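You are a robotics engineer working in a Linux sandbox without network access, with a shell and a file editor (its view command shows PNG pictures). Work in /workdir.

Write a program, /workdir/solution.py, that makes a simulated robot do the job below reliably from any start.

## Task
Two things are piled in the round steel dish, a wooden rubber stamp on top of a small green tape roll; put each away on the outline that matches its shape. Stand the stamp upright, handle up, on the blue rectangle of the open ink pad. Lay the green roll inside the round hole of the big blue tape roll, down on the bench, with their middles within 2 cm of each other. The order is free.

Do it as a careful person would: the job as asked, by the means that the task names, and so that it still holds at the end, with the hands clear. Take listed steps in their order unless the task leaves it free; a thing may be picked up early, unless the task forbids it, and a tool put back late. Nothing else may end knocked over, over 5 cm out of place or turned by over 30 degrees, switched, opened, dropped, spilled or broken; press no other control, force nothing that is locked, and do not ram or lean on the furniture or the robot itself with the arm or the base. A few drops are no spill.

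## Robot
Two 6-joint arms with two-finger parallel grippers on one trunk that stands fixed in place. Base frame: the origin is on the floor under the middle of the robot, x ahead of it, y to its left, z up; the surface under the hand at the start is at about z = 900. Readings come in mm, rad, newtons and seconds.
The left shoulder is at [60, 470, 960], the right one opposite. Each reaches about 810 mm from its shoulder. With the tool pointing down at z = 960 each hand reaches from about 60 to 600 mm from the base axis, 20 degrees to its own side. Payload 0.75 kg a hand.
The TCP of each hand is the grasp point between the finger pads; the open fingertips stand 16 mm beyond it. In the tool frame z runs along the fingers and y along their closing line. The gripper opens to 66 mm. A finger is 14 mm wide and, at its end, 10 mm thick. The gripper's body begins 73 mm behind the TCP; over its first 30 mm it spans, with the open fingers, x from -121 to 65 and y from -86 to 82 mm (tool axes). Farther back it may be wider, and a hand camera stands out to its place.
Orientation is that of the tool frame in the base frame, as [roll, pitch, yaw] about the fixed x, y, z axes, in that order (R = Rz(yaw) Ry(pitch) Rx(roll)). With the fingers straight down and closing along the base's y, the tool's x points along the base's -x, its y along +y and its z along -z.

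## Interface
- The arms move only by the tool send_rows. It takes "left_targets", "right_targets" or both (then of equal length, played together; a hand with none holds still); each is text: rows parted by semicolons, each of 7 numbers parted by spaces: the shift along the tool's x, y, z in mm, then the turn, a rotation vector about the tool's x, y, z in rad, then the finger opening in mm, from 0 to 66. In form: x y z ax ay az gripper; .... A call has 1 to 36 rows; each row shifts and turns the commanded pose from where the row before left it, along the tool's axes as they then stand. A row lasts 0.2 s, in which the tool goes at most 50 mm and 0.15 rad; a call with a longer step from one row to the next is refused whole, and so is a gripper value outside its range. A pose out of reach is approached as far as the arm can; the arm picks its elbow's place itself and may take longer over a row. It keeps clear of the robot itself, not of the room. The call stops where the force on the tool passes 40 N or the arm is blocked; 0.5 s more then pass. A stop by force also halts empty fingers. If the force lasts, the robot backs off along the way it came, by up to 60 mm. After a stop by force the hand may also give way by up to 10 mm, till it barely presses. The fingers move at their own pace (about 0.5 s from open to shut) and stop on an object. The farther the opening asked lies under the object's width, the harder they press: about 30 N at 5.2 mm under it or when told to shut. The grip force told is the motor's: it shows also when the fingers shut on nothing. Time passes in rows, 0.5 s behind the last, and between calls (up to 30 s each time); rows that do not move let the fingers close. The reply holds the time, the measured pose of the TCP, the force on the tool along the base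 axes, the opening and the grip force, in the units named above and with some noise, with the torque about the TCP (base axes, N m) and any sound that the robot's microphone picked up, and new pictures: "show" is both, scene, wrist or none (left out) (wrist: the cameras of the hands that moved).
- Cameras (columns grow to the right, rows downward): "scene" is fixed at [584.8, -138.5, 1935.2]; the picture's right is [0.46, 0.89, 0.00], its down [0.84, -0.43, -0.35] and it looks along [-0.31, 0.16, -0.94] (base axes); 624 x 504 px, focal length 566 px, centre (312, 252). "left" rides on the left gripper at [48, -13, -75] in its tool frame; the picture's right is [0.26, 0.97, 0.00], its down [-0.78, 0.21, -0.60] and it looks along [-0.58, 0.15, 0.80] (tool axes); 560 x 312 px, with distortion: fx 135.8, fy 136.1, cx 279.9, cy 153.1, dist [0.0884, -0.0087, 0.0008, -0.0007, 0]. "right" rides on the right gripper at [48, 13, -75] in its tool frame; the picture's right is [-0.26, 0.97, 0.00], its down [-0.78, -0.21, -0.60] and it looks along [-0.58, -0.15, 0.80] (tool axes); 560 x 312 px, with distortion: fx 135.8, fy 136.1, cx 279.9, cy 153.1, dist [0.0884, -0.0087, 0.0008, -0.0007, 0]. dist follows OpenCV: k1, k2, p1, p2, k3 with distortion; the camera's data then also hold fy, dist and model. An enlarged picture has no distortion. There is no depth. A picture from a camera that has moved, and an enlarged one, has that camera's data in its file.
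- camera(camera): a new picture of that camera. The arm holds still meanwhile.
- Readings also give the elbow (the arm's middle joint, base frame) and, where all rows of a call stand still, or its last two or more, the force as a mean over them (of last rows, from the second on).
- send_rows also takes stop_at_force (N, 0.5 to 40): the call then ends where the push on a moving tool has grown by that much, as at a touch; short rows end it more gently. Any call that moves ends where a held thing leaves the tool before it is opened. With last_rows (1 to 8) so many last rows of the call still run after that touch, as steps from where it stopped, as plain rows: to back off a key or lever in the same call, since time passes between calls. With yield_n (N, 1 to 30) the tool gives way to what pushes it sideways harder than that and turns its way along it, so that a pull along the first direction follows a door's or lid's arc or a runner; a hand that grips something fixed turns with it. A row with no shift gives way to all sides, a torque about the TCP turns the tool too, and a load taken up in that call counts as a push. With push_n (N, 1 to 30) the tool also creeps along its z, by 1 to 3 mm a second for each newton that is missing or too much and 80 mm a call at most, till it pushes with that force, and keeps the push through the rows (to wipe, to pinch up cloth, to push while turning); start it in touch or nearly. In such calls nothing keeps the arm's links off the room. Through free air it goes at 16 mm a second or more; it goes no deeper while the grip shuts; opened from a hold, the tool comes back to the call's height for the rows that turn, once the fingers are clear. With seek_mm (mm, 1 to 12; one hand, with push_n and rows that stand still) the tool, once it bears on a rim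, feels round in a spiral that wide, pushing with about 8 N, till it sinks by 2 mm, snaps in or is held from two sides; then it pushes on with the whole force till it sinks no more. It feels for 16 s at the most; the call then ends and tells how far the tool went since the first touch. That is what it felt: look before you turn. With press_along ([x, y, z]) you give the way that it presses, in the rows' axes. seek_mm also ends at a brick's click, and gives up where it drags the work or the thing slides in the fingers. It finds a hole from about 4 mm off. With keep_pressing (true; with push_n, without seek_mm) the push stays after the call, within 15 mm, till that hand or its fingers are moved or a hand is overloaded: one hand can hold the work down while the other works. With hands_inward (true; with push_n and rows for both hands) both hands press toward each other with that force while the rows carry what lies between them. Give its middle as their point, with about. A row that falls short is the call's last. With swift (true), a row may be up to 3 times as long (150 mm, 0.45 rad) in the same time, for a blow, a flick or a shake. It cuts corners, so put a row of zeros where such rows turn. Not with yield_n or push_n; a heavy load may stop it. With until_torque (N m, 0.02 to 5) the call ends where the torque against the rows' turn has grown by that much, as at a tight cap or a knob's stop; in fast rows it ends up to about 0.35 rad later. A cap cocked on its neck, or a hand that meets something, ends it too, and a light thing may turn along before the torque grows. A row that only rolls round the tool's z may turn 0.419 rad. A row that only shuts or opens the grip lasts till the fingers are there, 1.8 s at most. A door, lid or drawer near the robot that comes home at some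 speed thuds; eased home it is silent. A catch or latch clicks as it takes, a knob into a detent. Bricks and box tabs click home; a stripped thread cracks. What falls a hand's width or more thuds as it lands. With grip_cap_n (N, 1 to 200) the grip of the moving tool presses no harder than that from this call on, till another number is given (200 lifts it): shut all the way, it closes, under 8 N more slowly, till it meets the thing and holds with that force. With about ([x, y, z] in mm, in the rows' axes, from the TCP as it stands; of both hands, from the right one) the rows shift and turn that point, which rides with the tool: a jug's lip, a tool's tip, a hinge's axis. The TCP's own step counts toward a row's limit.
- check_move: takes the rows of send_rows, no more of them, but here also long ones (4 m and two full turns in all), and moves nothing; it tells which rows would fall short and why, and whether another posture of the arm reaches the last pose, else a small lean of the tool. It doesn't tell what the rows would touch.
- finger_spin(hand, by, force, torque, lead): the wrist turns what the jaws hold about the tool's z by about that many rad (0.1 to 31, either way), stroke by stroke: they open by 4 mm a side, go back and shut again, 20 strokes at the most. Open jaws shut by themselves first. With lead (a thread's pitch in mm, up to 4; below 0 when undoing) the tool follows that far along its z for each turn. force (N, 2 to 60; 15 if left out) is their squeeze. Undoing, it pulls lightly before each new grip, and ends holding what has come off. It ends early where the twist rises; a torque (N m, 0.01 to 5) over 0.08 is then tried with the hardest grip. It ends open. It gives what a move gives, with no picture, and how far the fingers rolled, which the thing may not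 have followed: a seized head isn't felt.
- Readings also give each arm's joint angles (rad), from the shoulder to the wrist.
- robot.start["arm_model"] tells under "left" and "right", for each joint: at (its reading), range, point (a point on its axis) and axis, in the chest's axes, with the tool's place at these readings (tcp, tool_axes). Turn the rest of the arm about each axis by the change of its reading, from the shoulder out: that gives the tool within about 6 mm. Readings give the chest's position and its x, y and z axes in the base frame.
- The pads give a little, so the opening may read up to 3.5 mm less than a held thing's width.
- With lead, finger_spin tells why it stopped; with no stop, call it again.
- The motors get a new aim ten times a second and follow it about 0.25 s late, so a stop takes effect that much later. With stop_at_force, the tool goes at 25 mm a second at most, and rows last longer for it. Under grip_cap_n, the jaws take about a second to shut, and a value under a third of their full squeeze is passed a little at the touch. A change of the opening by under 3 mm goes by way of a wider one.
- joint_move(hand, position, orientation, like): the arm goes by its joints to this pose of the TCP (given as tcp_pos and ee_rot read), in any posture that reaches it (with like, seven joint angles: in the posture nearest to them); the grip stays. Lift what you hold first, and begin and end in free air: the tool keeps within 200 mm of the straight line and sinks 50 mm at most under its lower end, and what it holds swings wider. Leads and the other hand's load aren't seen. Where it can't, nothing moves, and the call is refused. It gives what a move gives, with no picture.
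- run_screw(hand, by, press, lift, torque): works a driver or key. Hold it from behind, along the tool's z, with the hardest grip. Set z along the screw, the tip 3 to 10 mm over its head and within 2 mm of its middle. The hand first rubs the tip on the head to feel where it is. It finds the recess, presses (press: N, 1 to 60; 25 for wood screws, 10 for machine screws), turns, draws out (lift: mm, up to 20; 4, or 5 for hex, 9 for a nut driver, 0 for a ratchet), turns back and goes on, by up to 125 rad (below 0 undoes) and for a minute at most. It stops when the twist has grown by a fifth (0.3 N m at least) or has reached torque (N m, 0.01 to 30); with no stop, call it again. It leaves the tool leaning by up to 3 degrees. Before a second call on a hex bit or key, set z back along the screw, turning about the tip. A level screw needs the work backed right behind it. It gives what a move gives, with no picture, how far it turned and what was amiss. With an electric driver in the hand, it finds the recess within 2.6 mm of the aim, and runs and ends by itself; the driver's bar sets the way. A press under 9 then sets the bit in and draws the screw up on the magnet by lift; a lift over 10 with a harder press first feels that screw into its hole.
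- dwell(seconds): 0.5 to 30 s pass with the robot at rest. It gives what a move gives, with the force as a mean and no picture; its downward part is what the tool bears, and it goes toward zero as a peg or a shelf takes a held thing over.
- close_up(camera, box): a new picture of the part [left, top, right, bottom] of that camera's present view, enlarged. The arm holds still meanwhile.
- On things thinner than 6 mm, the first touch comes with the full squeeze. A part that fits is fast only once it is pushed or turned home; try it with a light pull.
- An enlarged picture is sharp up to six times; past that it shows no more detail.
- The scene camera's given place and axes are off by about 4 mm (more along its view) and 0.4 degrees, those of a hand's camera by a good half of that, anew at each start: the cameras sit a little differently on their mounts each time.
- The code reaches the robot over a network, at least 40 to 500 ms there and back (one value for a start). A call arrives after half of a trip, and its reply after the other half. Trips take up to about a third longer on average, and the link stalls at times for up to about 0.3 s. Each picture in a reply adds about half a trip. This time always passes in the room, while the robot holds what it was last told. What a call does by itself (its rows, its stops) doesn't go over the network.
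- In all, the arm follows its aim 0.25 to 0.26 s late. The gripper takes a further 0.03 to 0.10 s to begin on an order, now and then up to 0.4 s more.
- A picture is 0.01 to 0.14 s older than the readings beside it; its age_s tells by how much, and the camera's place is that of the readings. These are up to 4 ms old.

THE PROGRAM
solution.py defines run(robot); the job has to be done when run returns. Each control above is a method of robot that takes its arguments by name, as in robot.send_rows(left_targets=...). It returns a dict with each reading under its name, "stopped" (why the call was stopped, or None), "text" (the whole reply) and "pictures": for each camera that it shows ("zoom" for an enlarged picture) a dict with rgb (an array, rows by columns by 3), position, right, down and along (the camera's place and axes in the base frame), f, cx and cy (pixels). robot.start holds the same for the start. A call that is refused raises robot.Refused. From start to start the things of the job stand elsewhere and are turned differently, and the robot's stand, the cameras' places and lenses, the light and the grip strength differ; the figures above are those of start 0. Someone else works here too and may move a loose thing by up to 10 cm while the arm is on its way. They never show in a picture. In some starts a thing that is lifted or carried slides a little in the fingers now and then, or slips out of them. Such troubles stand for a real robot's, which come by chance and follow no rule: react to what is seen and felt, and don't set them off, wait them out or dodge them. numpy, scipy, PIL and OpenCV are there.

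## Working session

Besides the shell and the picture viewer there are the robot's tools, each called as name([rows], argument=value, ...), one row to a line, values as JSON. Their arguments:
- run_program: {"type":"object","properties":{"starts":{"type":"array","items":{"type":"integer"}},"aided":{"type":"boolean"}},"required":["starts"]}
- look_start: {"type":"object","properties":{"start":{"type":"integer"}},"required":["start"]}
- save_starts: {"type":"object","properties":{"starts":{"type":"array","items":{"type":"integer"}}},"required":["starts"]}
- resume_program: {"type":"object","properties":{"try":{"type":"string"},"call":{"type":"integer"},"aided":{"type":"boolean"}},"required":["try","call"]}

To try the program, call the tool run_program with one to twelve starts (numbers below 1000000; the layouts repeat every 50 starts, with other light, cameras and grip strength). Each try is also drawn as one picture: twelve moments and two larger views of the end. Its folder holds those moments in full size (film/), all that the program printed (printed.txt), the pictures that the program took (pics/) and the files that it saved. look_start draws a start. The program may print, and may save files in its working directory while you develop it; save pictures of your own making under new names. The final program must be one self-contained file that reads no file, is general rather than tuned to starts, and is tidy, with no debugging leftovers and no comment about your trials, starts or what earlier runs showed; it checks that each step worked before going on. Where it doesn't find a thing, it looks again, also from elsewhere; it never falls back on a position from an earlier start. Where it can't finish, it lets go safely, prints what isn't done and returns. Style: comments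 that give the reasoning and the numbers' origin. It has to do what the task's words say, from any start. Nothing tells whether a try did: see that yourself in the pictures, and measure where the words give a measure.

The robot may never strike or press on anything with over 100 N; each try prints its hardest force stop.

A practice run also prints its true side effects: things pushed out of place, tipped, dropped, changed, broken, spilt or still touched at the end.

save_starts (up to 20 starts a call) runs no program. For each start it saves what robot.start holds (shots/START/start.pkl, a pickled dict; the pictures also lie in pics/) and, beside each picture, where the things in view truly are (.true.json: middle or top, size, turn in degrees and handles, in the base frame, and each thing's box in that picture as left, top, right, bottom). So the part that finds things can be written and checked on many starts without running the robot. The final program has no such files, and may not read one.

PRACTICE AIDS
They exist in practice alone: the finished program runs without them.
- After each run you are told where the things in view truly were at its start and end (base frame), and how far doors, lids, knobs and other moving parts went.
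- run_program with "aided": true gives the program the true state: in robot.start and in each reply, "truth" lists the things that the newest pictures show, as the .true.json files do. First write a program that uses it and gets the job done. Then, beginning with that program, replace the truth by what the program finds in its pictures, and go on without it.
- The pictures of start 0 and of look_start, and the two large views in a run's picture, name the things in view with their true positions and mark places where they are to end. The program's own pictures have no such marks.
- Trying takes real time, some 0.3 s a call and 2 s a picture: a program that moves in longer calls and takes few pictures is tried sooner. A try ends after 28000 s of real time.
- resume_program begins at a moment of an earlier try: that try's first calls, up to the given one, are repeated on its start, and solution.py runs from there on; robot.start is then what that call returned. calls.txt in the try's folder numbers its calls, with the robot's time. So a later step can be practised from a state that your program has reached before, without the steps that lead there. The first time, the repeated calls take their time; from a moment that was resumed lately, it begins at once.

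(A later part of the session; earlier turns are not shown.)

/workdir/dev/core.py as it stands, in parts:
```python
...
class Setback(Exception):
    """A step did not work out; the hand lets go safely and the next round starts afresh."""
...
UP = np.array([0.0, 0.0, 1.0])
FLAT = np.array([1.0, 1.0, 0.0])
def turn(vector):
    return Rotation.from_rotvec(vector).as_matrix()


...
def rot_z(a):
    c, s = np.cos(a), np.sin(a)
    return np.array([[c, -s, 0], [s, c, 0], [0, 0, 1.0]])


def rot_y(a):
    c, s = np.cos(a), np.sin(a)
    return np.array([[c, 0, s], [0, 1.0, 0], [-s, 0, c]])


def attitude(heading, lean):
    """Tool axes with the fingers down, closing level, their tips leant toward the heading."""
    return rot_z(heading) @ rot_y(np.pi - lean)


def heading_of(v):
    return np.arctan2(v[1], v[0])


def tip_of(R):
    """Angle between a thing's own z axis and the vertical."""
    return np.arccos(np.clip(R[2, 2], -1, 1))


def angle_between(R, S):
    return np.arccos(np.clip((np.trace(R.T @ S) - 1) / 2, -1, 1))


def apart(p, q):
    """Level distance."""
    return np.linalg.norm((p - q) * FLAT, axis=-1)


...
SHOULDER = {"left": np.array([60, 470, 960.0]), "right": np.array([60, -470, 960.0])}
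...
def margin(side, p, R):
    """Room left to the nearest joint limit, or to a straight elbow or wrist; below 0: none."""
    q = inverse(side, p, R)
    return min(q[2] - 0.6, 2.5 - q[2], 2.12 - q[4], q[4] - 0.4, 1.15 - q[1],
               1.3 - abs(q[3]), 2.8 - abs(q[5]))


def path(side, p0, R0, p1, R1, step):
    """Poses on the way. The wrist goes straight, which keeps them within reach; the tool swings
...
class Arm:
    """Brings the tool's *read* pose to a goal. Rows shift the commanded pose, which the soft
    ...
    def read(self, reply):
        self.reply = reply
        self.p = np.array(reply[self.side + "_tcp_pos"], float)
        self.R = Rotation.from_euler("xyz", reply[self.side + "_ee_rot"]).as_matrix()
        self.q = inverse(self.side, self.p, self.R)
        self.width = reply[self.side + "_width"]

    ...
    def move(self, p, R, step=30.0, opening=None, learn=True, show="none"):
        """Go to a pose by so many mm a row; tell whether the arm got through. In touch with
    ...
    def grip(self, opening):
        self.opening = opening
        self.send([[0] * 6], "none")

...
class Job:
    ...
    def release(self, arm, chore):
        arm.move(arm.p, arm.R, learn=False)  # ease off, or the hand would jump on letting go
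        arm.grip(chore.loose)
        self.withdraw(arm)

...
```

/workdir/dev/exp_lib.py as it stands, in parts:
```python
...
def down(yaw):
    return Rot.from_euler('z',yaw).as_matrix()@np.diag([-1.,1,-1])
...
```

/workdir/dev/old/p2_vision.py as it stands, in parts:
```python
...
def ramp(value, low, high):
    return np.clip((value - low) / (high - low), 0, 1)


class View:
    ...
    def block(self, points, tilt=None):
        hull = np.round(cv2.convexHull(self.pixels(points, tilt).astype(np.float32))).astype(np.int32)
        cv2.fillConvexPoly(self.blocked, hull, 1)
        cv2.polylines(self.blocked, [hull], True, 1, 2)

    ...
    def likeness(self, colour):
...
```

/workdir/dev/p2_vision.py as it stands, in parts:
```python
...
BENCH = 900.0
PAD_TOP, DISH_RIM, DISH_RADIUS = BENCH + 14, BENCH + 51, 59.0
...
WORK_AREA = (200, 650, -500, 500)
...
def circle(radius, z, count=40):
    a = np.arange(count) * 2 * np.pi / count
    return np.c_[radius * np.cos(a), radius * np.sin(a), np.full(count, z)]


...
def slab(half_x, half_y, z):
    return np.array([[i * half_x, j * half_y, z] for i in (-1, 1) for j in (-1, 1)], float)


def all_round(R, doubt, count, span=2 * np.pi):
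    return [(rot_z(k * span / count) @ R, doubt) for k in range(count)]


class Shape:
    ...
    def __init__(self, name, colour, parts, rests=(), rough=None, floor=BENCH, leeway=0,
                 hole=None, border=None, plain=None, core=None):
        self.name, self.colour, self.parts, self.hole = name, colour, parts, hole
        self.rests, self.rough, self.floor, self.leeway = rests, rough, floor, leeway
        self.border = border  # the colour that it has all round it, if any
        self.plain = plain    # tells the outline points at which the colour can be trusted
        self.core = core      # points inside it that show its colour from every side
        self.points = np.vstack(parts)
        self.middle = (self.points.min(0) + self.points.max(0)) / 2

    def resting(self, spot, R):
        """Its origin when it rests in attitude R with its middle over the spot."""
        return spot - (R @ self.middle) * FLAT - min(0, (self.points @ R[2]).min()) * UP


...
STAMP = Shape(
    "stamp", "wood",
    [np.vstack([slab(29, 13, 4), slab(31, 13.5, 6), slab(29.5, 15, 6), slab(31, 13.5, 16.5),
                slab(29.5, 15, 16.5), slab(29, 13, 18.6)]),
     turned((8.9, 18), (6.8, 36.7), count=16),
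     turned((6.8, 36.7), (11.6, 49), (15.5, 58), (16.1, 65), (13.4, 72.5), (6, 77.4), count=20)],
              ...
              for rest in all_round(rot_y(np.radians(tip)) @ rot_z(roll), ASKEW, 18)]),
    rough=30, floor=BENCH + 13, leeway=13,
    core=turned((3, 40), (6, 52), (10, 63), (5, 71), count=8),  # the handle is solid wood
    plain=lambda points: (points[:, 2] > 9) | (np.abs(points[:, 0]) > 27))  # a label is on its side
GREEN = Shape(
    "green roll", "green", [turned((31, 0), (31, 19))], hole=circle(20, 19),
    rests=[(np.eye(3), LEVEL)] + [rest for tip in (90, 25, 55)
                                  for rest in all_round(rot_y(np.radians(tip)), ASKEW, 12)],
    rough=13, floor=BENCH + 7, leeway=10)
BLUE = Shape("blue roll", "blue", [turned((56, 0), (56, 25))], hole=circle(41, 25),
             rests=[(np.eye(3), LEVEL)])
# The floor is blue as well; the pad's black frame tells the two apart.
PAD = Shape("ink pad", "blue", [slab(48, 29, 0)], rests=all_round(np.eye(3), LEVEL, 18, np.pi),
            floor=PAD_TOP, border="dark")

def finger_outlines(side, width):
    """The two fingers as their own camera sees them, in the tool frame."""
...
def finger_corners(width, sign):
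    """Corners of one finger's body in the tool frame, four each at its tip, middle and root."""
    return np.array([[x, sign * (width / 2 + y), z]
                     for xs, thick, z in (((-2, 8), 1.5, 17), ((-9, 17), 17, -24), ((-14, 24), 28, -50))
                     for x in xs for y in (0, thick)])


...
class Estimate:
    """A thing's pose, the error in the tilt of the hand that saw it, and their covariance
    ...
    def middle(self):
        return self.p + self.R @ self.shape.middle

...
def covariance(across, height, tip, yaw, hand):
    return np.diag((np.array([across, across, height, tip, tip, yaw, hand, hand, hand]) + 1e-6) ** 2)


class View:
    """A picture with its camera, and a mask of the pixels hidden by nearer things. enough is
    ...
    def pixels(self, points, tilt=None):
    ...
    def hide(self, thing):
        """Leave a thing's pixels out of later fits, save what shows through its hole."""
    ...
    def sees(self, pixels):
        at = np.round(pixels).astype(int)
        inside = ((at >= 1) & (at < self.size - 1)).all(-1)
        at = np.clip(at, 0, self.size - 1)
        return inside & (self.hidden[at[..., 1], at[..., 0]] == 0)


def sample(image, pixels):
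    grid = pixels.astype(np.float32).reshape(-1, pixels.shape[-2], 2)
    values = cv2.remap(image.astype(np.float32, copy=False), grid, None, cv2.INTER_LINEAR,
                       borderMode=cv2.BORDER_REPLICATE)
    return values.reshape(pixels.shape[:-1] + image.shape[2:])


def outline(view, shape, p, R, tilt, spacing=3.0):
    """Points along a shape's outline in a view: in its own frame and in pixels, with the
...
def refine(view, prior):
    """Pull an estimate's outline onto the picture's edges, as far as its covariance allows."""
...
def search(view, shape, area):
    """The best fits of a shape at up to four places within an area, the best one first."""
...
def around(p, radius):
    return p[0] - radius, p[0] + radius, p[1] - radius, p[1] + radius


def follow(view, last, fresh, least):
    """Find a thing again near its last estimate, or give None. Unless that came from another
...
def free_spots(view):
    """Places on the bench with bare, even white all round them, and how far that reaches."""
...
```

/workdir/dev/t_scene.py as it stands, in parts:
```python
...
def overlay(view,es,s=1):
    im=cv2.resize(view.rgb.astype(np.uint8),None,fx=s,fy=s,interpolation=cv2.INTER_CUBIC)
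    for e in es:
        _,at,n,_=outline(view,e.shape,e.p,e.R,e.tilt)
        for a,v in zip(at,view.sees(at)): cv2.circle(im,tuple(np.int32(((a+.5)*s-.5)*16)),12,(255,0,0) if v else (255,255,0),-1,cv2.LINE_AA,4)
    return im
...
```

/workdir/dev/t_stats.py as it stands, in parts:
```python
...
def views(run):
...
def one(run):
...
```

```bash
cd /workdir; cat > dev/t_pad.py <<'E'
exec(open('/workdir/dev/t_stats.py').read().split("def one(run)")[0])
cv2.setNumThreads(1)
np.set_printoptions(precision=2,suppress=True,linewidth=220)
ims=[]
for run in ['011_start9','011_start10','011_start11','011_start16','010_start21','010_start7']:
    n=0
    for i,kind,v,tr in views(run):
        if kind!='zoom' or np.abs(v.pixels(tr['ink pad'])-v.size/2).max()>60: continue
        e=search(v,PAD,around(tr['ink pad'],25))[0]
        _,at,nr,sc=outline(v,PAD,e.p,e.R,e.tilt);mm=np.median(sc)
        ds=np.array([-4,-2,-1,1,2,3,4,5,6,8])
        L=at[:,None]+ds[:,None]*mm*nr[:,None]
        print(run,i,e.p,tr['ink pad'],'mm %.2f s %.2f'%(mm,e.score))
        print('  blue',sample(v.likeness['blue'],L).mean(0));print('  dark',sample(v.likeness['dark'],L).mean(0))
        c=np.int32(v.pixels(e.p));o=overlay(v,[e]);ims.append(o[max(0,c[1]-180):c[1]+180,max(0,c[0]-180):c[0]+180])
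        break
h=min(i.shape[0] for i in ims);w=min(i.shape[1] for i in ims)
cv2.imwrite('dev/m.png',np.hstack([i[:h,:w] for i in ims])[...,::-1])
E
OMP_NUM_THREADS=1 python3 dev/t_pad.py
```

```text
011_start9 4 [ 505.16 -225.67  914.  ] [ 500. -224.  914.] mm 2.71 s 0.50
  blue [1.   1.   0.99 0.5  0.5  0.5  0.3  0.   0.   0.  ]
  dark [0.01 0.01 0.02 0.51 0.51 0.51 0.58 0.85 0.67 0.41]
011_start10 4 [ 368.43 -208.99  914.08] [ 352. -217.  914.] mm 2.51 s 0.50
  blue [1.   1.   1.   0.5  0.48 0.3  0.   0.   0.   0.  ]
  dark [0.   0.   0.06 0.5  0.57 0.71 0.63 0.95 0.98 0.43]
011_start11 4 [ 360.41 -206.54  914.06] [ 358. -210.  914.] mm 2.68 s 0.50
  blue [1.   1.   1.   0.5  0.5  0.22 0.   0.   0.   0.  ]
  dark [0.   0.   0.   0.5  0.52 0.9  0.91 0.69 0.7  0.5 ]
011_start16 4 [ 265.16 -359.59  914.2 ] [ 260. -343.  914.] mm 1.06 s 0.55
  blue [0.99 0.99 0.97 0.42 0.31 0.31 0.31 0.31 0.31 0.31]
  dark [0.01 0.01 0.04 0.52 0.62 0.63 0.62 0.62 0.63 0.49]
010_start21 4 [ 467.62 -247.49  914.  ] [ 468. -253.  914.] mm 2.69 s 0.50
  blue [1.   1.   1.   0.5  0.5  0.5  0.47 0.   0.   0.  ]
  dark [0.   0.01 0.02 0.5  0.5  0.51 0.37 0.82 0.86 0.67]
010_start7 4 [ 298.63 -331.09  914.  ] [ 287. -330.  914.] mm 2.59 s 0.50
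  blue [1.   1.   0.99 0.5  0.5  0.49 0.04 0.   0.   0.  ]
  dark [0.   0.01 0.01 0.5  0.51 0.7  0.99 0.64 0.65 0.52]
```

View /workdir/dev/m.png

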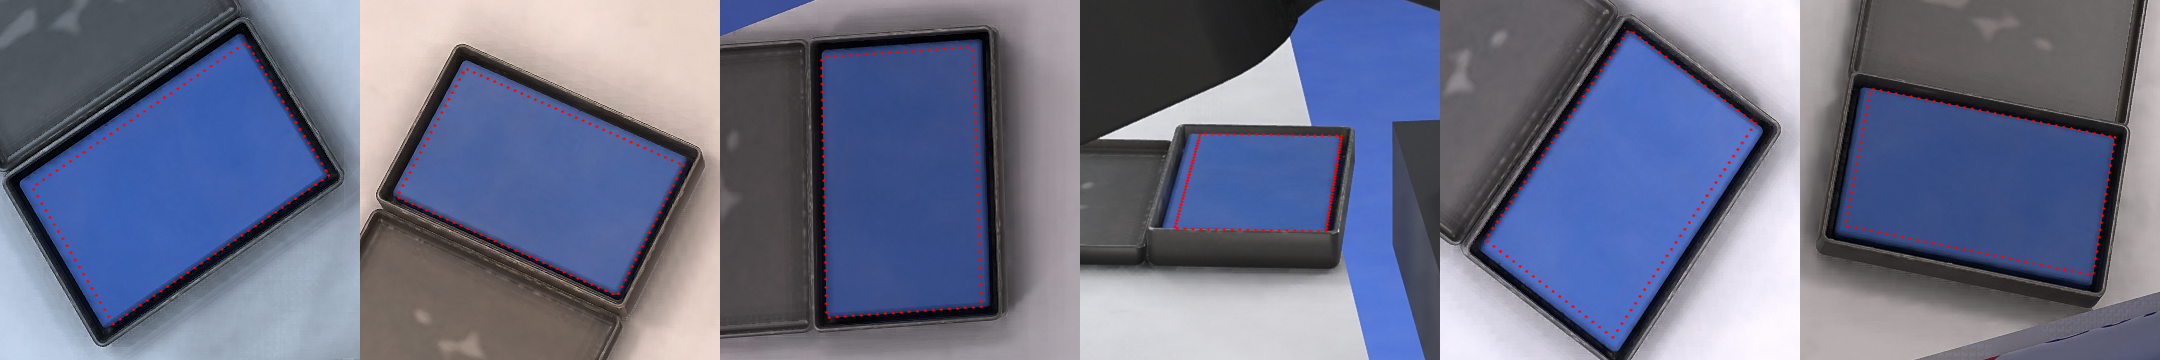

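```bash
cd /workdir; sed -i 's/\[slab(48, 29, 0)\]/[slab(50, 31, 0)]/' dev/p2_vision.py; cat dev/p1_motion.py dev/p2_vision.py dev/p3_task.py > dev/core.py; sed -i 's/ds=np.array(.*/ds=np.array([-3,-2,-1.2,1.2,1.5,2,2.5,3,4,5])/' dev/t_pad.py; OMP_NUM_THREADS=1 python3 dev/t_pad.py
```

```text
011_start9 4 [ 502.54 -226.69  914.39] [ 500. -224.  914.] mm 2.71 s 0.99
  blue [1.   0.99 0.99 0.   0.   0.   0.   0.   0.   0.  ]
  dark [0.02 0.02 0.03 1.   1.   1.   1.   1.   0.63 0.58]
011_start10 4 [ 366.81 -211.1   912.11] [ 352. -217.  914.] mm 2.48 s 0.97
  blue [0.97 0.97 0.97 0.   0.   0.   0.   0.   0.   0.  ]
  dark [0.03 0.03 0.11 1.   1.   1.   0.95 0.8  0.68 0.51]
011_start11 4 [ 359.03 -204.85  912.05] [ 358. -210.  914.] mm 2.66 s 0.92
  blue [0.97 0.97 0.92 0.   0.   0.   0.   0.   0.   0.  ]
  dark [0.03 0.04 0.15 1.   1.   1.   0.98 0.82 0.58 0.5 ]
011_start16 4 [ 267.94 -352.08  917.44] [ 260. -343.  914.] mm 1.02 s 0.78
  blue [0.98 0.98 0.97 0.17 0.08 0.02 0.01 0.01 0.02 0.02]
  dark [0.02 0.02 0.04 0.83 0.89 0.93 0.94 0.93 0.93 0.93]
010_start21 4 [ 467.66 -250.43  914.8 ] [ 468. -253.  914.] mm 2.70 s 0.98
  blue [1.   0.99 0.98 0.   0.   0.   0.   0.   0.   0.  ]
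  dark [0.01 0.02 0.03 1.   1.   1.   1.   1.   0.61 0.44]
010_start7 4 [ 298.   -328.88  913.12] [ 287. -330.  914.] mm 2.59 s 0.98
  blue [0.99 0.99 0.98 0.   0.   0.   0.   0.   0.   0.  ]
  dark [0.02 0.02 0.09 1.   1.   1.   0.99 0.84 0.85 0.64]
```

```bash
cd /workdir; cat > dev/t_stamp.py <<'E'
exec(open('/workdir/dev/t_stats.py').read().split("def one(run)")[0])
cv2.setNumThreads(1)
np.set_printoptions(precision=2,suppress=True,linewidth=220)
ims=[]
for run,which in [('011_start9',0),('011_start10',0),('011_start16',0),('011_start16',-1),('010_start21',-1),('010_start7',-1)]:
    vs=[(i,v,tr) for i,kind,v,tr in views(run) if kind=='zoom' and np.abs(v.pixels(tr['stamp'])-v.size/2).max()<120]
    i,v,tr=vs[which]
    e=search(v,STAMP,around(tr['stamp'],25))[0]
    pts,at,nr,sc=outline(v,STAMP,e.p,e.R,e.tilt,1.5);mm=np.median(sc);g=max(1.5,1.2*mm)
    gain=sample(v.likeness['wood'],at-g*nr)-sample(v.likeness['wood'],at+g*nr)
    print(run,i,e.p,tr['stamp'],'mm %.2f s %.2f'%(mm,e.score))
    c=v.pixels(e.middle());s=3.4/mm
    M=np.array([[s,0,170-s*c[0]],[0,s,170-s*c[1]]]);im=cv2.warpAffine(v.rgb.astype(np.uint8),M,(340,340),flags=cv2.INTER_CUBIC)
    for a,k in zip(at,gain): cv2.circle(im,tuple(np.int32((M@[*a,1])*16)),16,(0,255,0) if k>.6 else (255,0,255),-1,cv2.LINE_AA,4)
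    ims.append(im)
cv2.imwrite('dev/m.png',np.hstack(ims)[...,::-1])
E
OMP_NUM_THREADS=1 python3 dev/t_stamp.py
```

```text
011_start9 6 [411.41 -56.95 917.02] [410. -55. 965.] mm 2.48 s 1.00
011_start10 15 [298.17  50.75 903.56] [289.  50. 965.] mm 2.44 s 0.98
011_start16 6 [368.38 -62.52 922.48] [360. -46. 965.] mm 2.25 s 0.79
011_start16 149 [ 275.12 -331.08  953.7 ] [ 265. -339.  953.] mm 2.61 s 0.56
010_start21 105 [ 469.6  -249.92  910.95] [ 469. -253.  953.] mm 2.76 s 0.99
010_start7 68 [ 301.54 -330.45  905.5 ] [ 289. -329.  953.] mm 2.43 s 0.93
```

View /workdir/dev/m.png

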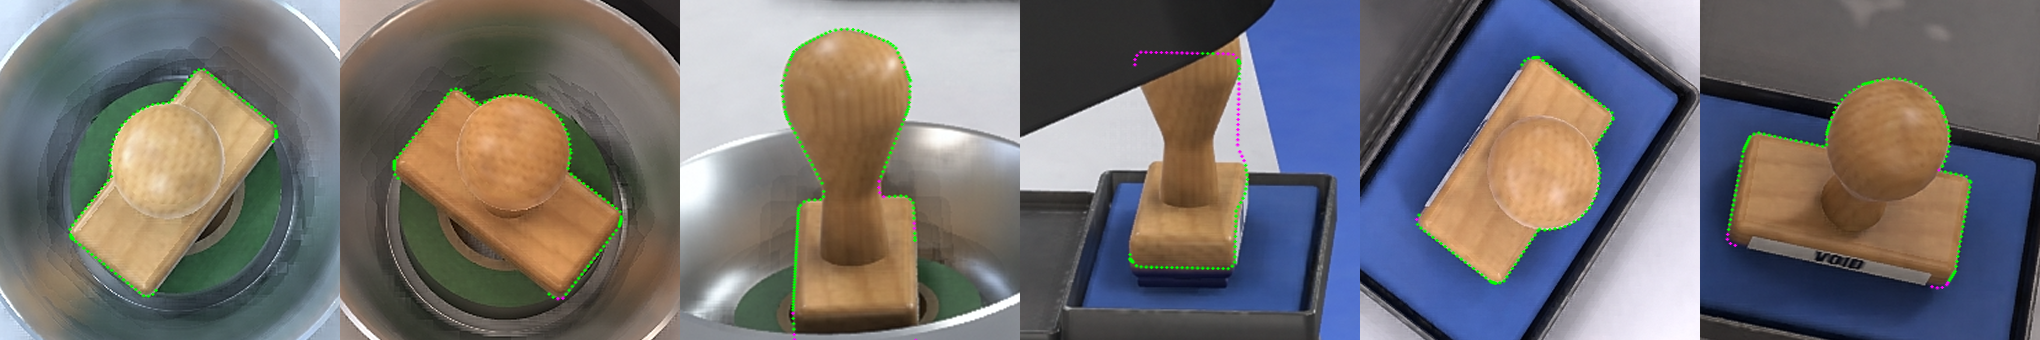

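```bash
cd /workdir; python3 - <<'E'
p='dev/p2_vision.py';s=open(p).read()
def rep(a,b):
    global s
    assert s.count(a)==1,(a,s.count(a)); s=s.replace(a,b)
rep('''    [np.vstack([slab(29, 13, 4), slab(31, 13.5, 6), slab(29.5, 15, 6), slab(31, 13.5, 16.5),
''','''    [np.vstack([slab(29, 13, 6), slab(31, 13.5, 8), slab(29.5, 15, 8), slab(31, 13.5, 16.5),
''')
rep('''                 hole=None, border=None, plain=None, core=None):
''','''                 trust=0.5, hole=None, border=None, plain=None, core=None):
''')
rep('''        self.border = border  #''','''        self.trust = trust    # the score that its look-alikes seldom reach in an enlarged picture
        self.border = border  #''')
rep('''    rough=30, floor=BENCH + 13, leeway=13,
''','''    rough=30, floor=BENCH + 13, leeway=13, trust=0.65,  # orange cups and signs look like wood
''')
rep('''            floor=PAD_TOP, border="dark")''','''            floor=PAD_TOP, trust=0.6, border="dark")''')
open(p,'w').write(s)
E
cat > dev/p3_task.py <<'E'


# ---------------------------------------------------------------------------------- planning

class Handle:
    """A point where the fingers can grip a thing, in its frame, and the range of the cosine
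    between the thing's z axis and the direction that they may come from."""

    def __init__(self, height, facing):
        self.point, self.facing = height * UP, facing


class Chore:
    """One thing, its place, how the hand holds it, and how far the work on it has got."""

    def __init__(self, shape, home, side, handles, openings, widths, standoffs, hover, lean):
        self.shape, self.home, self.side, self.handles = shape, home, side, handles
        self.loose, self.tight = openings  # the openings before and for the grip
        self.widths = widths               # what the opening may read with the thing held
        self.standoffs = standoffs         # from how far back the grip is aimed, in turn
        self.hover = hover                 # from how high the setting down is aimed
        self.lean = lean                   # the tool's lean where reach leaves a choice
        self.tries, self.lifted, self.placed, self.done = 0, False, False, False
        self.misses = []                   # sides and attitudes of grips that came to nothing


# The stamp is gripped across its knob (32 mm), or across its neck (14 mm) if it has fallen with
# the knob against the dish's wall. The green roll leaves only 7 mm round it in the blue one, too
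# little for a finger, so it is held by spreading the fingers in its hole, within 42 degrees of
# its axis. A lean of 0.3 keeps the gripper's motor over cups that stand behind the blue roll.
def chores():
    knob, neck, hole = Handle(63, (-0.35, 1)), Handle(35, (-0.35, 0.35)), Handle(9.5, (0.74, 1))
    return [Chore(STAMP, PAD, "right", [knob, neck], (56, 0), (8, 36), (110, 55), 25, 0.1),
            Chore(GREEN, BLUE, "left", [hole], (0.5, 45), (6, 22), (130, 70, 38), 38, 0.3)]


# A carried thing's underside clears the dish by what the arm errs (10 mm) and a slide (15 mm).
CARRY = DISH_RIM + 25
CLUTTER = BENCH + 115  # the cups at the back of the bench are 108 mm high


def hand_points(width):
    """Points on the fingers' edges and the gripper body's underside, in the tool frame."""
    points = [[x, y, -73] for x in np.linspace(-121, 65, 20) for y in np.linspace(-86, 82, 9)]
    for sign in (1, -1):
        tip, middle, root = finger_corners(width, sign).reshape(3, 4, 3)
        points += [*np.linspace(tip, middle, 6).reshape(-1, 3)]
        points += [*np.linspace(middle, root, 4).reshape(-1, 3)]
    return np.array(points)


def clears(points, dish, ground):
    """Whether points of the hand stay off the bench and the dish's wall. If the ground under a
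    thing seems to be below the bench, the arm reads that much too low."""
    wall = np.abs(apart(points, dish) - DISH_RADIUS + 2) < 6
    return (points[:, 2] + max(0, BENCH - ground) > np.where(wall, DISH_RIM + 2, BENCH - 3)).all()


def ground_under(thing):
    return thing.p[2] + min(0, (thing.shape.points @ thing.R[2]).min())


def grip_point(thing, handle, along):
    """Where the TCP belongs when the fingers come along this direction."""
    point, cosine = thing.p + thing.R @ handle.point, along @ thing.R[:, 2]
    if thing.shape is GREEN:
        # The fingers cross the roll's axis 2.5 mm before its middle. Their tips, 16 mm past the
        # TCP, go 6.5 mm deeper, which is 5.5 mm short of the far face.
        return point - 2.5 * np.sign(cosine) * thing.R[:, 2] - (16 - 6.5 / abs(cosine)) * along
    # The handle sits 7 mm behind the TCP, so that it can slide some way before it is lost, unless
    # it lies so low that the fingertips, 14 mm wide, would come within 3 mm of the ground.
    room = point[2] - ground_under(thing) - 3 - 7 * np.linalg.norm(along * FLAT)
    return point + min(7, room / -along[2] - 16) * along


class Load:
    """A held thing's pose in the frame of a tool at p, R. Of a roll's two faces, the one toward
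    the hand counts as its top."""

    def __init__(self, thing, handle, p, R):
        self.shape, self.handle = thing.shape, handle
        self.R = R.T @ thing.R
        if self.shape is GREEN and self.R[2, 2] > 0:
            self.R = self.R @ rot_y(np.pi)
        self.pivot = R.T @ (thing.p + thing.R @ handle.point - p)
        self.p = self.pivot - self.R @ handle.point

    def raised(self, p, R):
        """The TCP at p, raised to carrying height. The stamp hangs 63 mm below its knob."""
        hang = 63 if self.shape is STAMP else 9.5 + 31 * np.sin(tip_of(R @ self.R))
        return p * FLAT + (CARRY + hang - R[2] @ self.pivot) * UP


class Goal:
    """A spot to set a thing down on, the attitudes allowed there with a cost for each, and the
    thing that marks the spot, if there is one."""

    def __init__(self, spot, attitudes, mark=None):
        self.spot, self.attitudes, self.mark = spot, attitudes, mark


ANY_YAW = all_round(np.eye(3), 0, 24)


def goal_on(mark):
    if mark.shape is BLUE:
        return Goal(mark.p, ANY_YAW, mark)
    # Turned by 0.15 rad, the stamp still has 9 mm to spare on every side of the blue.
    yaw = heading_of(mark.R[:, 0])
    return Goal(mark.p, [(rot_z(yaw + half + off), 4 * abs(off))
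                         for half in (0, np.pi) for off in (0, -0.15, 0.15)], mark)


def goal_lying(spot, R):
    """Lay a stamp of attitude R down with its knob toward the right arm's shoulder; from there
    that arm can stand it up."""
    level = rot_y(np.pi / 2 - tip_of(R)) @ rot_z(-heading_of(R[:, 2])) @ R
    inward = heading_of(SHOULDER["right"] - spot)
    return Goal(spot, [(rot_z(inward + off) @ level, abs(off)) for off in (0, -0.3, 0.3, -0.6, 0.6)])


def stance(side, chore, load, goal, start, dish, least):
    """The best tool pose that sets a load down on a goal, coming from the pose start: its cost,
    p and R. The cost is infinite if none keeps the margin least to the joints' limits."""
    best, body = (np.inf, None, None), hand_points(chore.loose)
    for attitude_there, cost in goal.attitudes:
        R = attitude_there @ load.R.T
        cost += 0.3 * angle_between(start[1], R)
        if cost >= best[0]:
            continue
        p = chore.shape.resting(goal.spot, attitude_there) - R @ load.p
        room = min(margin(side, p, R), margin(side, load.raised(p, R), R))
        if room < least:
            continue
        points = p + body @ R.T
        # Tall things stand at the back of the bench, so low parts of the hand should not reach
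        # farther back than 75 mm past the spot.
        overhang = points[points[:, 2] < CLUTTER, 0].max() - goal.spot[0] - 75
        cost += max(0, overhang) / 40 + 3 * max(0, 0.15 - room)
        way = path(side, *start, load.raised(p, R), R, 100)
        if (cost < best[0] and clears(points, dish, goal.spot[2])
                and all(margin(side, *pose) > least - 0.1 for pose in way)):
            best = cost, p, R
    return best


def grips(side, chore, thing, handle, dish):
    """All the ways in which an arm can grip a thing and lift it, the best first: their cost, the
    tool's pose after the lift, and the load. The fingers close level, across the thing's axis."""
    found, body, axis = [], hand_points(chore.loose), thing.R[:, 2]
    radial = heading_of(thing.p - SHOULDER[side])
    upright = tip_of(thing.R) < 0.3
    for aside in np.radians(np.arange(-40, 41, 10) if upright else np.arange(-180, 180, 10)):
        for lean in np.radians(np.arange(5, 51, 2.5) if upright else np.arange(-40, 61, 5)):
            R = attitude(radial + aside, lean)
            skew, facing = abs(R[:, 1] @ axis), -R[:, 2] @ axis
            if thing.shape is GREEN:
                facing = abs(facing)  # either face will do
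            if skew > 0.3 or not handle.facing[0] <= facing <= handle.facing[1]:
                continue
            p = grip_point(thing, handle, R[:, 2])
            load = Load(thing, handle, p, R)
            room = min(margin(side, q, R) for q in (p, load.raised(p, R), p - chore.standoffs[0] * R[:, 2]))
            if room > 0.05 and clears(p + body @ R.T, dish, ground_under(thing)):
                cost = (4 * abs(lean - chore.lean * upright) + 0.5 * abs(aside) + 3 * skew
                        + 3 * max(0, 0.15 - room)
                        + sum(s == side and angle_between(R, S) < 0.2 for s, S in chore.misses))
                found.append((cost, (load.raised(p, R), R), load))
    return sorted(found, key=lambda grip: grip[0])


def best_grip(side, chore, thing, handle, goals, dish):
    """The tool's attitude that serves best for the first goal within reach, and that goal."""
    options = grips(side, chore, thing, handle, dish)
    for goal in goals:
        best, least = None, np.inf
        for cost, lifted, load in options:
            if cost >= least:
                break
            cost += stance(side, chore, load, goal, lifted, dish, 0.06)[0]
            if cost < least:
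                best, least = (lifted[1], goal), cost
        if best:
            return best
    return None


def is_home(view, shape, mark):
    """Whether a close view shows a thing properly at its place."""
    if shape is GREEN:
        view.hide(mark)
    cov = covariance(8, 2, np.radians(5), np.radians(10), 0)
    thing = max((refine(view, Estimate(shape, mark.p + mark.R @ [x, 0, 0], mark.R, cov, mark.tilt))
                 for x in (0, -10, 10)), key=lambda fit: fit.score)
    p, R = mark.R.T @ (thing.p - mark.p), mark.R.T @ thing.R
    if thing.score < 0.55 or tip_of(R) > np.radians(8):
        return False
    if shape is GREEN:
        # The hole leaves 7 mm of play. A roll caught on its edge would be tipped by 24 degrees.
        return np.hypot(*p[:2]) < 12
    return (np.abs(p + slab(31, 15, 0) @ R.T)[:, :2] < (48, 29)).all()  # the ink's flat top


# ------------------------------------------------------------------------------------ acting

class Job:
    def __init__(self, robot):
        self.robot = robot
        self.arms = {side: Arm(robot, side) for side in SHOULDER}
        for arm in self.arms.values():
            self.calibrate(arm, robot.start["pictures"][arm.side])
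        self.bench = View(robot.start["pictures"]["scene"])  # the scene with the arms out of it
        self.dish = None
        self.seen = {}     # where each shape was last known to be
        self.mirages = []  # shapes and places that a close look did not bear out

    # Looking

    def calibrate(self, arm, picture):
        """The fingers' places in the picture tell how the camera sits on its mount, which
        differs by about 2 mm and a quarter of a degree."""
        cov = covariance(2.3, 2.3, np.radians(0.25), np.radians(0.25), 0)
        fingers = refine(View(picture), Estimate(finger_outlines(arm.side, arm.width), arm.p, arm.R, cov))
        if fingers.score > 0.5:
            arm.mount = arm.R.T @ (arm.p - fingers.p)

    def near_view(self, arm):
        """The picture that came with the arm's last move. From so near, the fingers and the
        picture's edge often hide half of a thing."""
        picture = arm.reply["pictures"][arm.side]
        if arm.mount is None and arm.width > 60:
            self.calibrate(arm, picture)
        return View(picture, arm, enough=0.45)

    def whole_view(self, arm=None):
        """A new picture of an arm's camera, or else of the scene camera."""
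        camera = arm.side if arm else "scene"
        return View(self.robot.camera(camera=camera)["pictures"][camera], arm)

    def zoom(self, whole, p, arm):
        """An enlarged picture of at least 100 mm all round a point."""
        ring = whole.pixels(p + circle(100, 0), whole.tilt)
        half = whole.size / 2 * min(1, np.ptp(ring, axis=0).max() / whole.size[1])
        centre = np.clip(whole.pixels(p, whole.tilt), half, whole.size - half)
        box = [int(v) for v in (*(centre - half), *(centre + half))]
        reply = self.robot.close_up(camera=arm.side if arm else "scene", box=box)
        return View(reply["pictures"]["zoom"], arm)

    def belief(self, fit):
        """A fit's score beyond its shape's trust. It counts for less at a place that has misled
        before, and farther off than a push (100 mm) or a fall would take the thing."""
        misled = sum(shape is fit.shape and apart(p, fit.p) < 40 for shape, p in self.mirages)
        strayed = ramp(apart(fit.p, self.seen.get(fit.shape, fit.p)), 150, 300)
        return fit.score - fit.shape.trust - 0.15 * misled - 0.2 * strayed

    def survey(self, shape, arm=None):
        """Check enlarged where a thing was last seen, then the likely places in a camera's whole
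        view, until one leaves no doubt. Give the fits with their views."""
        whole, found = self.whole_view(arm), []

        def places():
            if shape in self.seen:
                yield self.seen[shape] * FLAT + (shape.floor + shape.middle[2]) * UP
            yield from (fit.middle() for fit in search(whole, shape, WORK_AREA) if fit.score > 0.3)

        for place in places():
            if whole.sees(whole.pixels(place, whole.tilt)):
                view = self.zoom(whole, place, arm)
                found += [(fit, view) for fit in search(view, shape, around(place, 25))[:1]]
            if found and self.belief(found[-1][0]) > 0.2:
                break
        return found

    def look_down(self, arm, spot):
        """Hold a hand high, a little short of a spot, since its camera looks ahead."""
        self.park(but=arm)
        shoulder = SHOULDER[arm.side]
        heading, reach = heading_of(spot - shoulder), np.clip(apart(spot, shoulder) - 70, 250, 450)
        self.go(arm, shoulder * FLAT + rot_z(heading) @ [reach, 0, 1120], attitude(heading, 0.05), step=40)

    def locate(self, shape, side):
        """Find a thing. If the scene camera cannot, the hands look down where it last was and
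        all over the bench, which also takes the arms out of that camera's way in turn."""
        fits = [fit for fit, _ in self.survey(shape)]
        lookouts = [(side, self.seen[shape])] if shape in self.seen else []
        for hand in sorted(self.arms, key=lambda hand: hand != side):
            lookouts += [(hand, np.array([x, y * np.sign(SHOULDER[hand][1]), BENCH]))
                         for x, y in ((330, 260), (330, 0), (480, 300))]
        for hand, spot in lookouts:
            if any(self.belief(fit) > 0.07 for fit in fits):
                break
            self.look_down(self.arms[hand], spot)
            fits += [fit for arm in (self.arms[hand], None) for fit, _ in self.survey(shape, arm)]
        best = max(fits, key=self.belief, default=None)
        if best is None or self.belief(best) < -0.12:
            raise Setback(f"the {shape.name} is nowhere to be seen")
        self.seen[shape] = best.middle()
        return best

    def see_load(self, arm):
        """Measure how the load sits. It is centred between the fingers, but may have slid along
        them, and may have swung round the line that joins them. Give the view without it."""
        view, load, best = self.near_view(arm), arm.load, None
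        spread = np.array([4, 1.5, 5, *np.radians([4, 10, 6])])  # in the tool's axes
        for swing in np.radians([0, -20, 20, -40, 40, -60, 60, -80, 80]):
            R = arm.R @ rot_y(swing) @ load.R
            lever = R @ load.handle.point
            mix = np.block([[arm.R, np.cross(lever, arm.R.T).T], [np.zeros((3, 3)), arm.R]])
            cov = covariance(0, 0, 0, 0, 0)
            cov[:6, :6] = mix @ np.diag(spread**2) @ mix.T
            fit = refine(view, Estimate(load.shape, arm.p + arm.R @ load.pivot - lever, R, cov))
            if best is None or fit.score > best.score + 0.1:
                best = fit
            if best.score > 0.7:
                break
        if best.score > 0.45:
            arm.load = Load(best, load.handle, arm.p, arm.R)
        view.hide(best)
        return view

    def check(self, chore):
        """Whether a thing that was set down at its place is properly there. What the scene
        camera cannot confirm, since an arm or a rim may be in its way, the hand's camera may."""
        for arm in (None, self.arms[chore.side]) if chore.placed else ():
            if arm:
                with suppress(Setback):
                    self.look_down(arm, self.seen[chore.home])
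            if any(self.belief(mark) > -0.12 and is_home(view, chore.shape, mark)
                   for mark, view in self.survey(chore.home, arm)):
                return True
        return False

    # Moving

    def go(self, arm, p, R, **options):
        if margin(arm.side, p, R) < -0.08:
            raise Setback("a pose is out of reach")
        if not arm.move(p, R, **options):
            raise Setback(f"the {arm.side} arm's move was cut short")

    def creep(self, arm, p, R, way, start, end):
        """Go from p + start * way to p + end * way in 4 mm steps until something is in the way,
        and tell how far the tool got. Friction drowns the force readings, so a touch is told by
        the tool trailing 5 mm, which is about 11 N."""
        lag = 2.0
        for depth in np.linspace(start, end, int(np.ceil((end - start) / 4)) + 1):
            self.go(arm, p + depth * way, R, step=12, learn=False)
            behind = depth - (arm.p - p) @ way
            lag = min(lag, max(behind, -1.0))
            if behind - lag > 5:
                break
        return (arm.p - p) @ way

    def holds(self, arm, chore):
        return arm.opening == chore.tight and chore.widths[0] < arm.width < chore.widths[1]

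    def carry(self, arm, chore, p, R, step):
        """Move with a load, make sure that it is still there, and look how it sits."""
        try:
            self.go(arm, p, R, step=step, show="wrist")
        finally:
            self.seen[chore.shape] = arm.p  # a move ends where the load is lost
        if not self.holds(arm, chore):
            raise Setback(f"the {chore.shape.name} is no longer in the fingers")
        return self.see_load(arm)

    def withdraw(self, arm):
        """Back out along the fingers, then go up to above everything on the bench."""
        if arm.p[2] < CLUTTER + 15:
            arm.move(arm.p - 40 * arm.R[:, 2], arm.R, step=10)
            arm.move(arm.p + max(10, CLUTTER + 30 - arm.p[2]) * UP, arm.R)

    def park(self, but=None):
        """Hands high and off to their sides, out of the other's and the scene camera's way."""
        for arm in self.arms.values():
            p = np.array([250, 450 * np.sign(SHOULDER[arm.side][1]), 1150])
            if arm is not but and np.linalg.norm(arm.p - p) > 30:
                self.withdraw(arm)
                for _ in range(2):
                    if arm.move(p, attitude(0, 0), step=40, opening=66):
                        break

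    # Handling

    def spots(self, chore, near):
        """A few free places on the bench: roomy, handy for the thing's own arm, and near by."""
        spots, room = free_spots(self.bench)
        cost = (np.abs(apart(spots, SHOULDER[chore.side]) - 430) / 100 + apart(spots, near) / 200
                + np.maximum(0, 80 - room) / 15 + np.maximum(0, spots[:, 0] - 420) / 50)
        chosen = []
        for spot in spots[np.argsort(cost)]:
            if len(chosen) < 8 and all(apart(spot, other) > 50 for other in chosen):
                chosen.append(spot)
        return chosen

    def plan(self, chore, thing, mark):
        """Choose the arm, the handle, the tool's attitude and the goal. What cannot go straight
        to its place is first set down upright on the free bench, by either arm; a fallen stamp
        that points the wrong way even for that is first laid down pointing the right way."""
        sides = sorted(self.arms, key=lambda side: side != chore.side)
        spots = self.spots(chore, thing.p)
        choices = [(side, [Goal(spot, ANY_YAW) for spot in spots]) for side in sides]
        if chore.shape is GREEN or tip_of(thing.R) < 0.5:
            choices.insert(0, (chore.side, [goal_on(mark)]))
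        else:
            choices += [(side, [goal_lying(spot, thing.R) for spot in spots]) for side in sides]
        for handle in chore.handles:
            for side, goals in choices:
                found = best_grip(side, chore, thing, handle, goals, self.dish)
                if found:
                    return self.arms[side], handle, *found
        self.mirages.append((chore.shape, thing.p))
        raise Setback(f"the {chore.shape.name} cannot be reached")

    def aim(self, chore, thing, mark):
        """Close in on a thing by looks from nearer and nearer, until two agree within 5 mm.
        Give the plan and the thing's last estimate."""
        stage, last_stage = 0, len(chore.standoffs) - 1
        for _ in range(10):
            if stage == 0:
                if not chore.lifted:
                    self.dish = thing.p  # shiny steel is hard to see, but the thing lies in it
                arm, handle, R, goal = self.plan(chore, thing, mark)
                axis, along = thing.R[:, 2], R[:, 2]
                self.park(but=arm)
            p = grip_point(thing, handle, along)
            back = p - chore.standoffs[stage] * along
            if stage == 0 and back[2] < CLUTTER and apart(back, arm.p) > 60:
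                self.go(arm, back + (CLUTTER + 30 - back[2]) * UP, R, opening=66)
            self.go(arm, back, R, opening=66, show="wrist")
            last, thing = thing, follow(self.near_view(arm), thing, stage == 0, 0.42)
            if thing is None:
                self.mirages.append((chore.shape, last.p))
                raise Setback(f"the {chore.shape.name} is not where it was seen")
            arm.tilt, self.seen[chore.shape] = thing.tilt, thing.middle()
            along = arm.tilt @ R[:, 2]
            jump = np.linalg.norm(grip_point(thing, handle, along) - p)
            if jump > 25 or abs(axis @ thing.R[:, 2]) < 0.95:
                stage = 0  # it is not where or how the plan has it
            elif stage == last_stage and jump < 5:
                return arm, handle, R, goal, thing
            else:
                stage = min(stage + 1, last_stage)
        raise Setback(f"the {chore.shape.name} does not keep its place")

    def pick(self, arm, chore, thing, handle, R):
        along = arm.tilt @ R[:, 2]
        p = grip_point(thing, handle, along)
        arm.grip(chore.loose)
        self.go(arm, p - 22 * along, R, step=12)
        # Fingers that land on the roll instead of in its hole stop 13 mm short.
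        if self.creep(arm, p, R, along, -12, 0) < -8:
            raise Setback(f"the fingers did not get down to the {chore.shape.name}")
        arm.load = Load(thing, handle, arm.p, arm.tilt @ arm.R)
        arm.grip(chore.tight)
        if not self.holds(arm, chore):
            raise Setback(f"the fingers missed the {chore.shape.name}")
        chore.lifted, chore.placed = True, False
        self.carry(arm, chore, arm.load.raised(arm.p, R), R, 12)

    def place(self, arm, chore, goal):
        """Carry the load to a goal, line it up by a look from high and at least one from low,
        and set it down."""
        start, stage, arm.tilt = (arm.load.raised(arm.p, arm.R), arm.R), 0, np.eye(3)
        for _ in range(10):
            _, p, R = stance(arm.side, chore, arm.load, goal, (arm.p, arm.tilt @ arm.R), self.dish, -0.04)
            if p is None:
                raise Setback(f"the {chore.shape.name} cannot be set down as it sits in the fingers")
            rise, R = arm.load.raised(p, R)[2] - p[2], arm.tilt.T @ R
            if stage >= 2 and apart(p, arm.p) < 4 and angle_between(R, arm.R) < 0.07:
                # A mark's height is seen to about 6 mm; the bare bench's has the arm's errors.
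                leeway = 11 if goal.mark else 22
                reached = self.creep(arm, p, R, -UP, 8 - chore.hover, leeway + 1)
                if not self.holds(arm, chore):
                    raise Setback(f"the {chore.shape.name} is no longer in the fingers")
                if reached > -leeway:
                    self.release(arm, chore)
                    chore.placed = goal.mark is not None
                    return
                self.go(arm, arm.p + 20 * UP, R, step=12)  # it met something too early
            if stage == 0:
                self.rise(arm)
                # The hand stands back a little, or its leaning camera would miss the mark.
                over = p + rise * (UP - (0.8 if goal.mark else 0) * R[:, 2] * FLAT)
            else:
                over = p + chore.hover * UP
            view = self.carry(arm, chore, over, R, 20)
            stage += 1
            if goal.mark:
                mark = follow(view, goal.mark, stage == 1, 0.6) or self.find_again(arm, chore, start)
                if mark.tilt is LEVEL_CAMERA or apart(mark.p, goal.spot) > 25:
                    stage = 0
                goal, arm.tilt, self.seen[chore.home] = goal_on(mark), mark.tilt, mark.p
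        raise Setback(f"the {chore.shape.name} could not be lined up with its place")
E
echo
```

```text
(no output)
```

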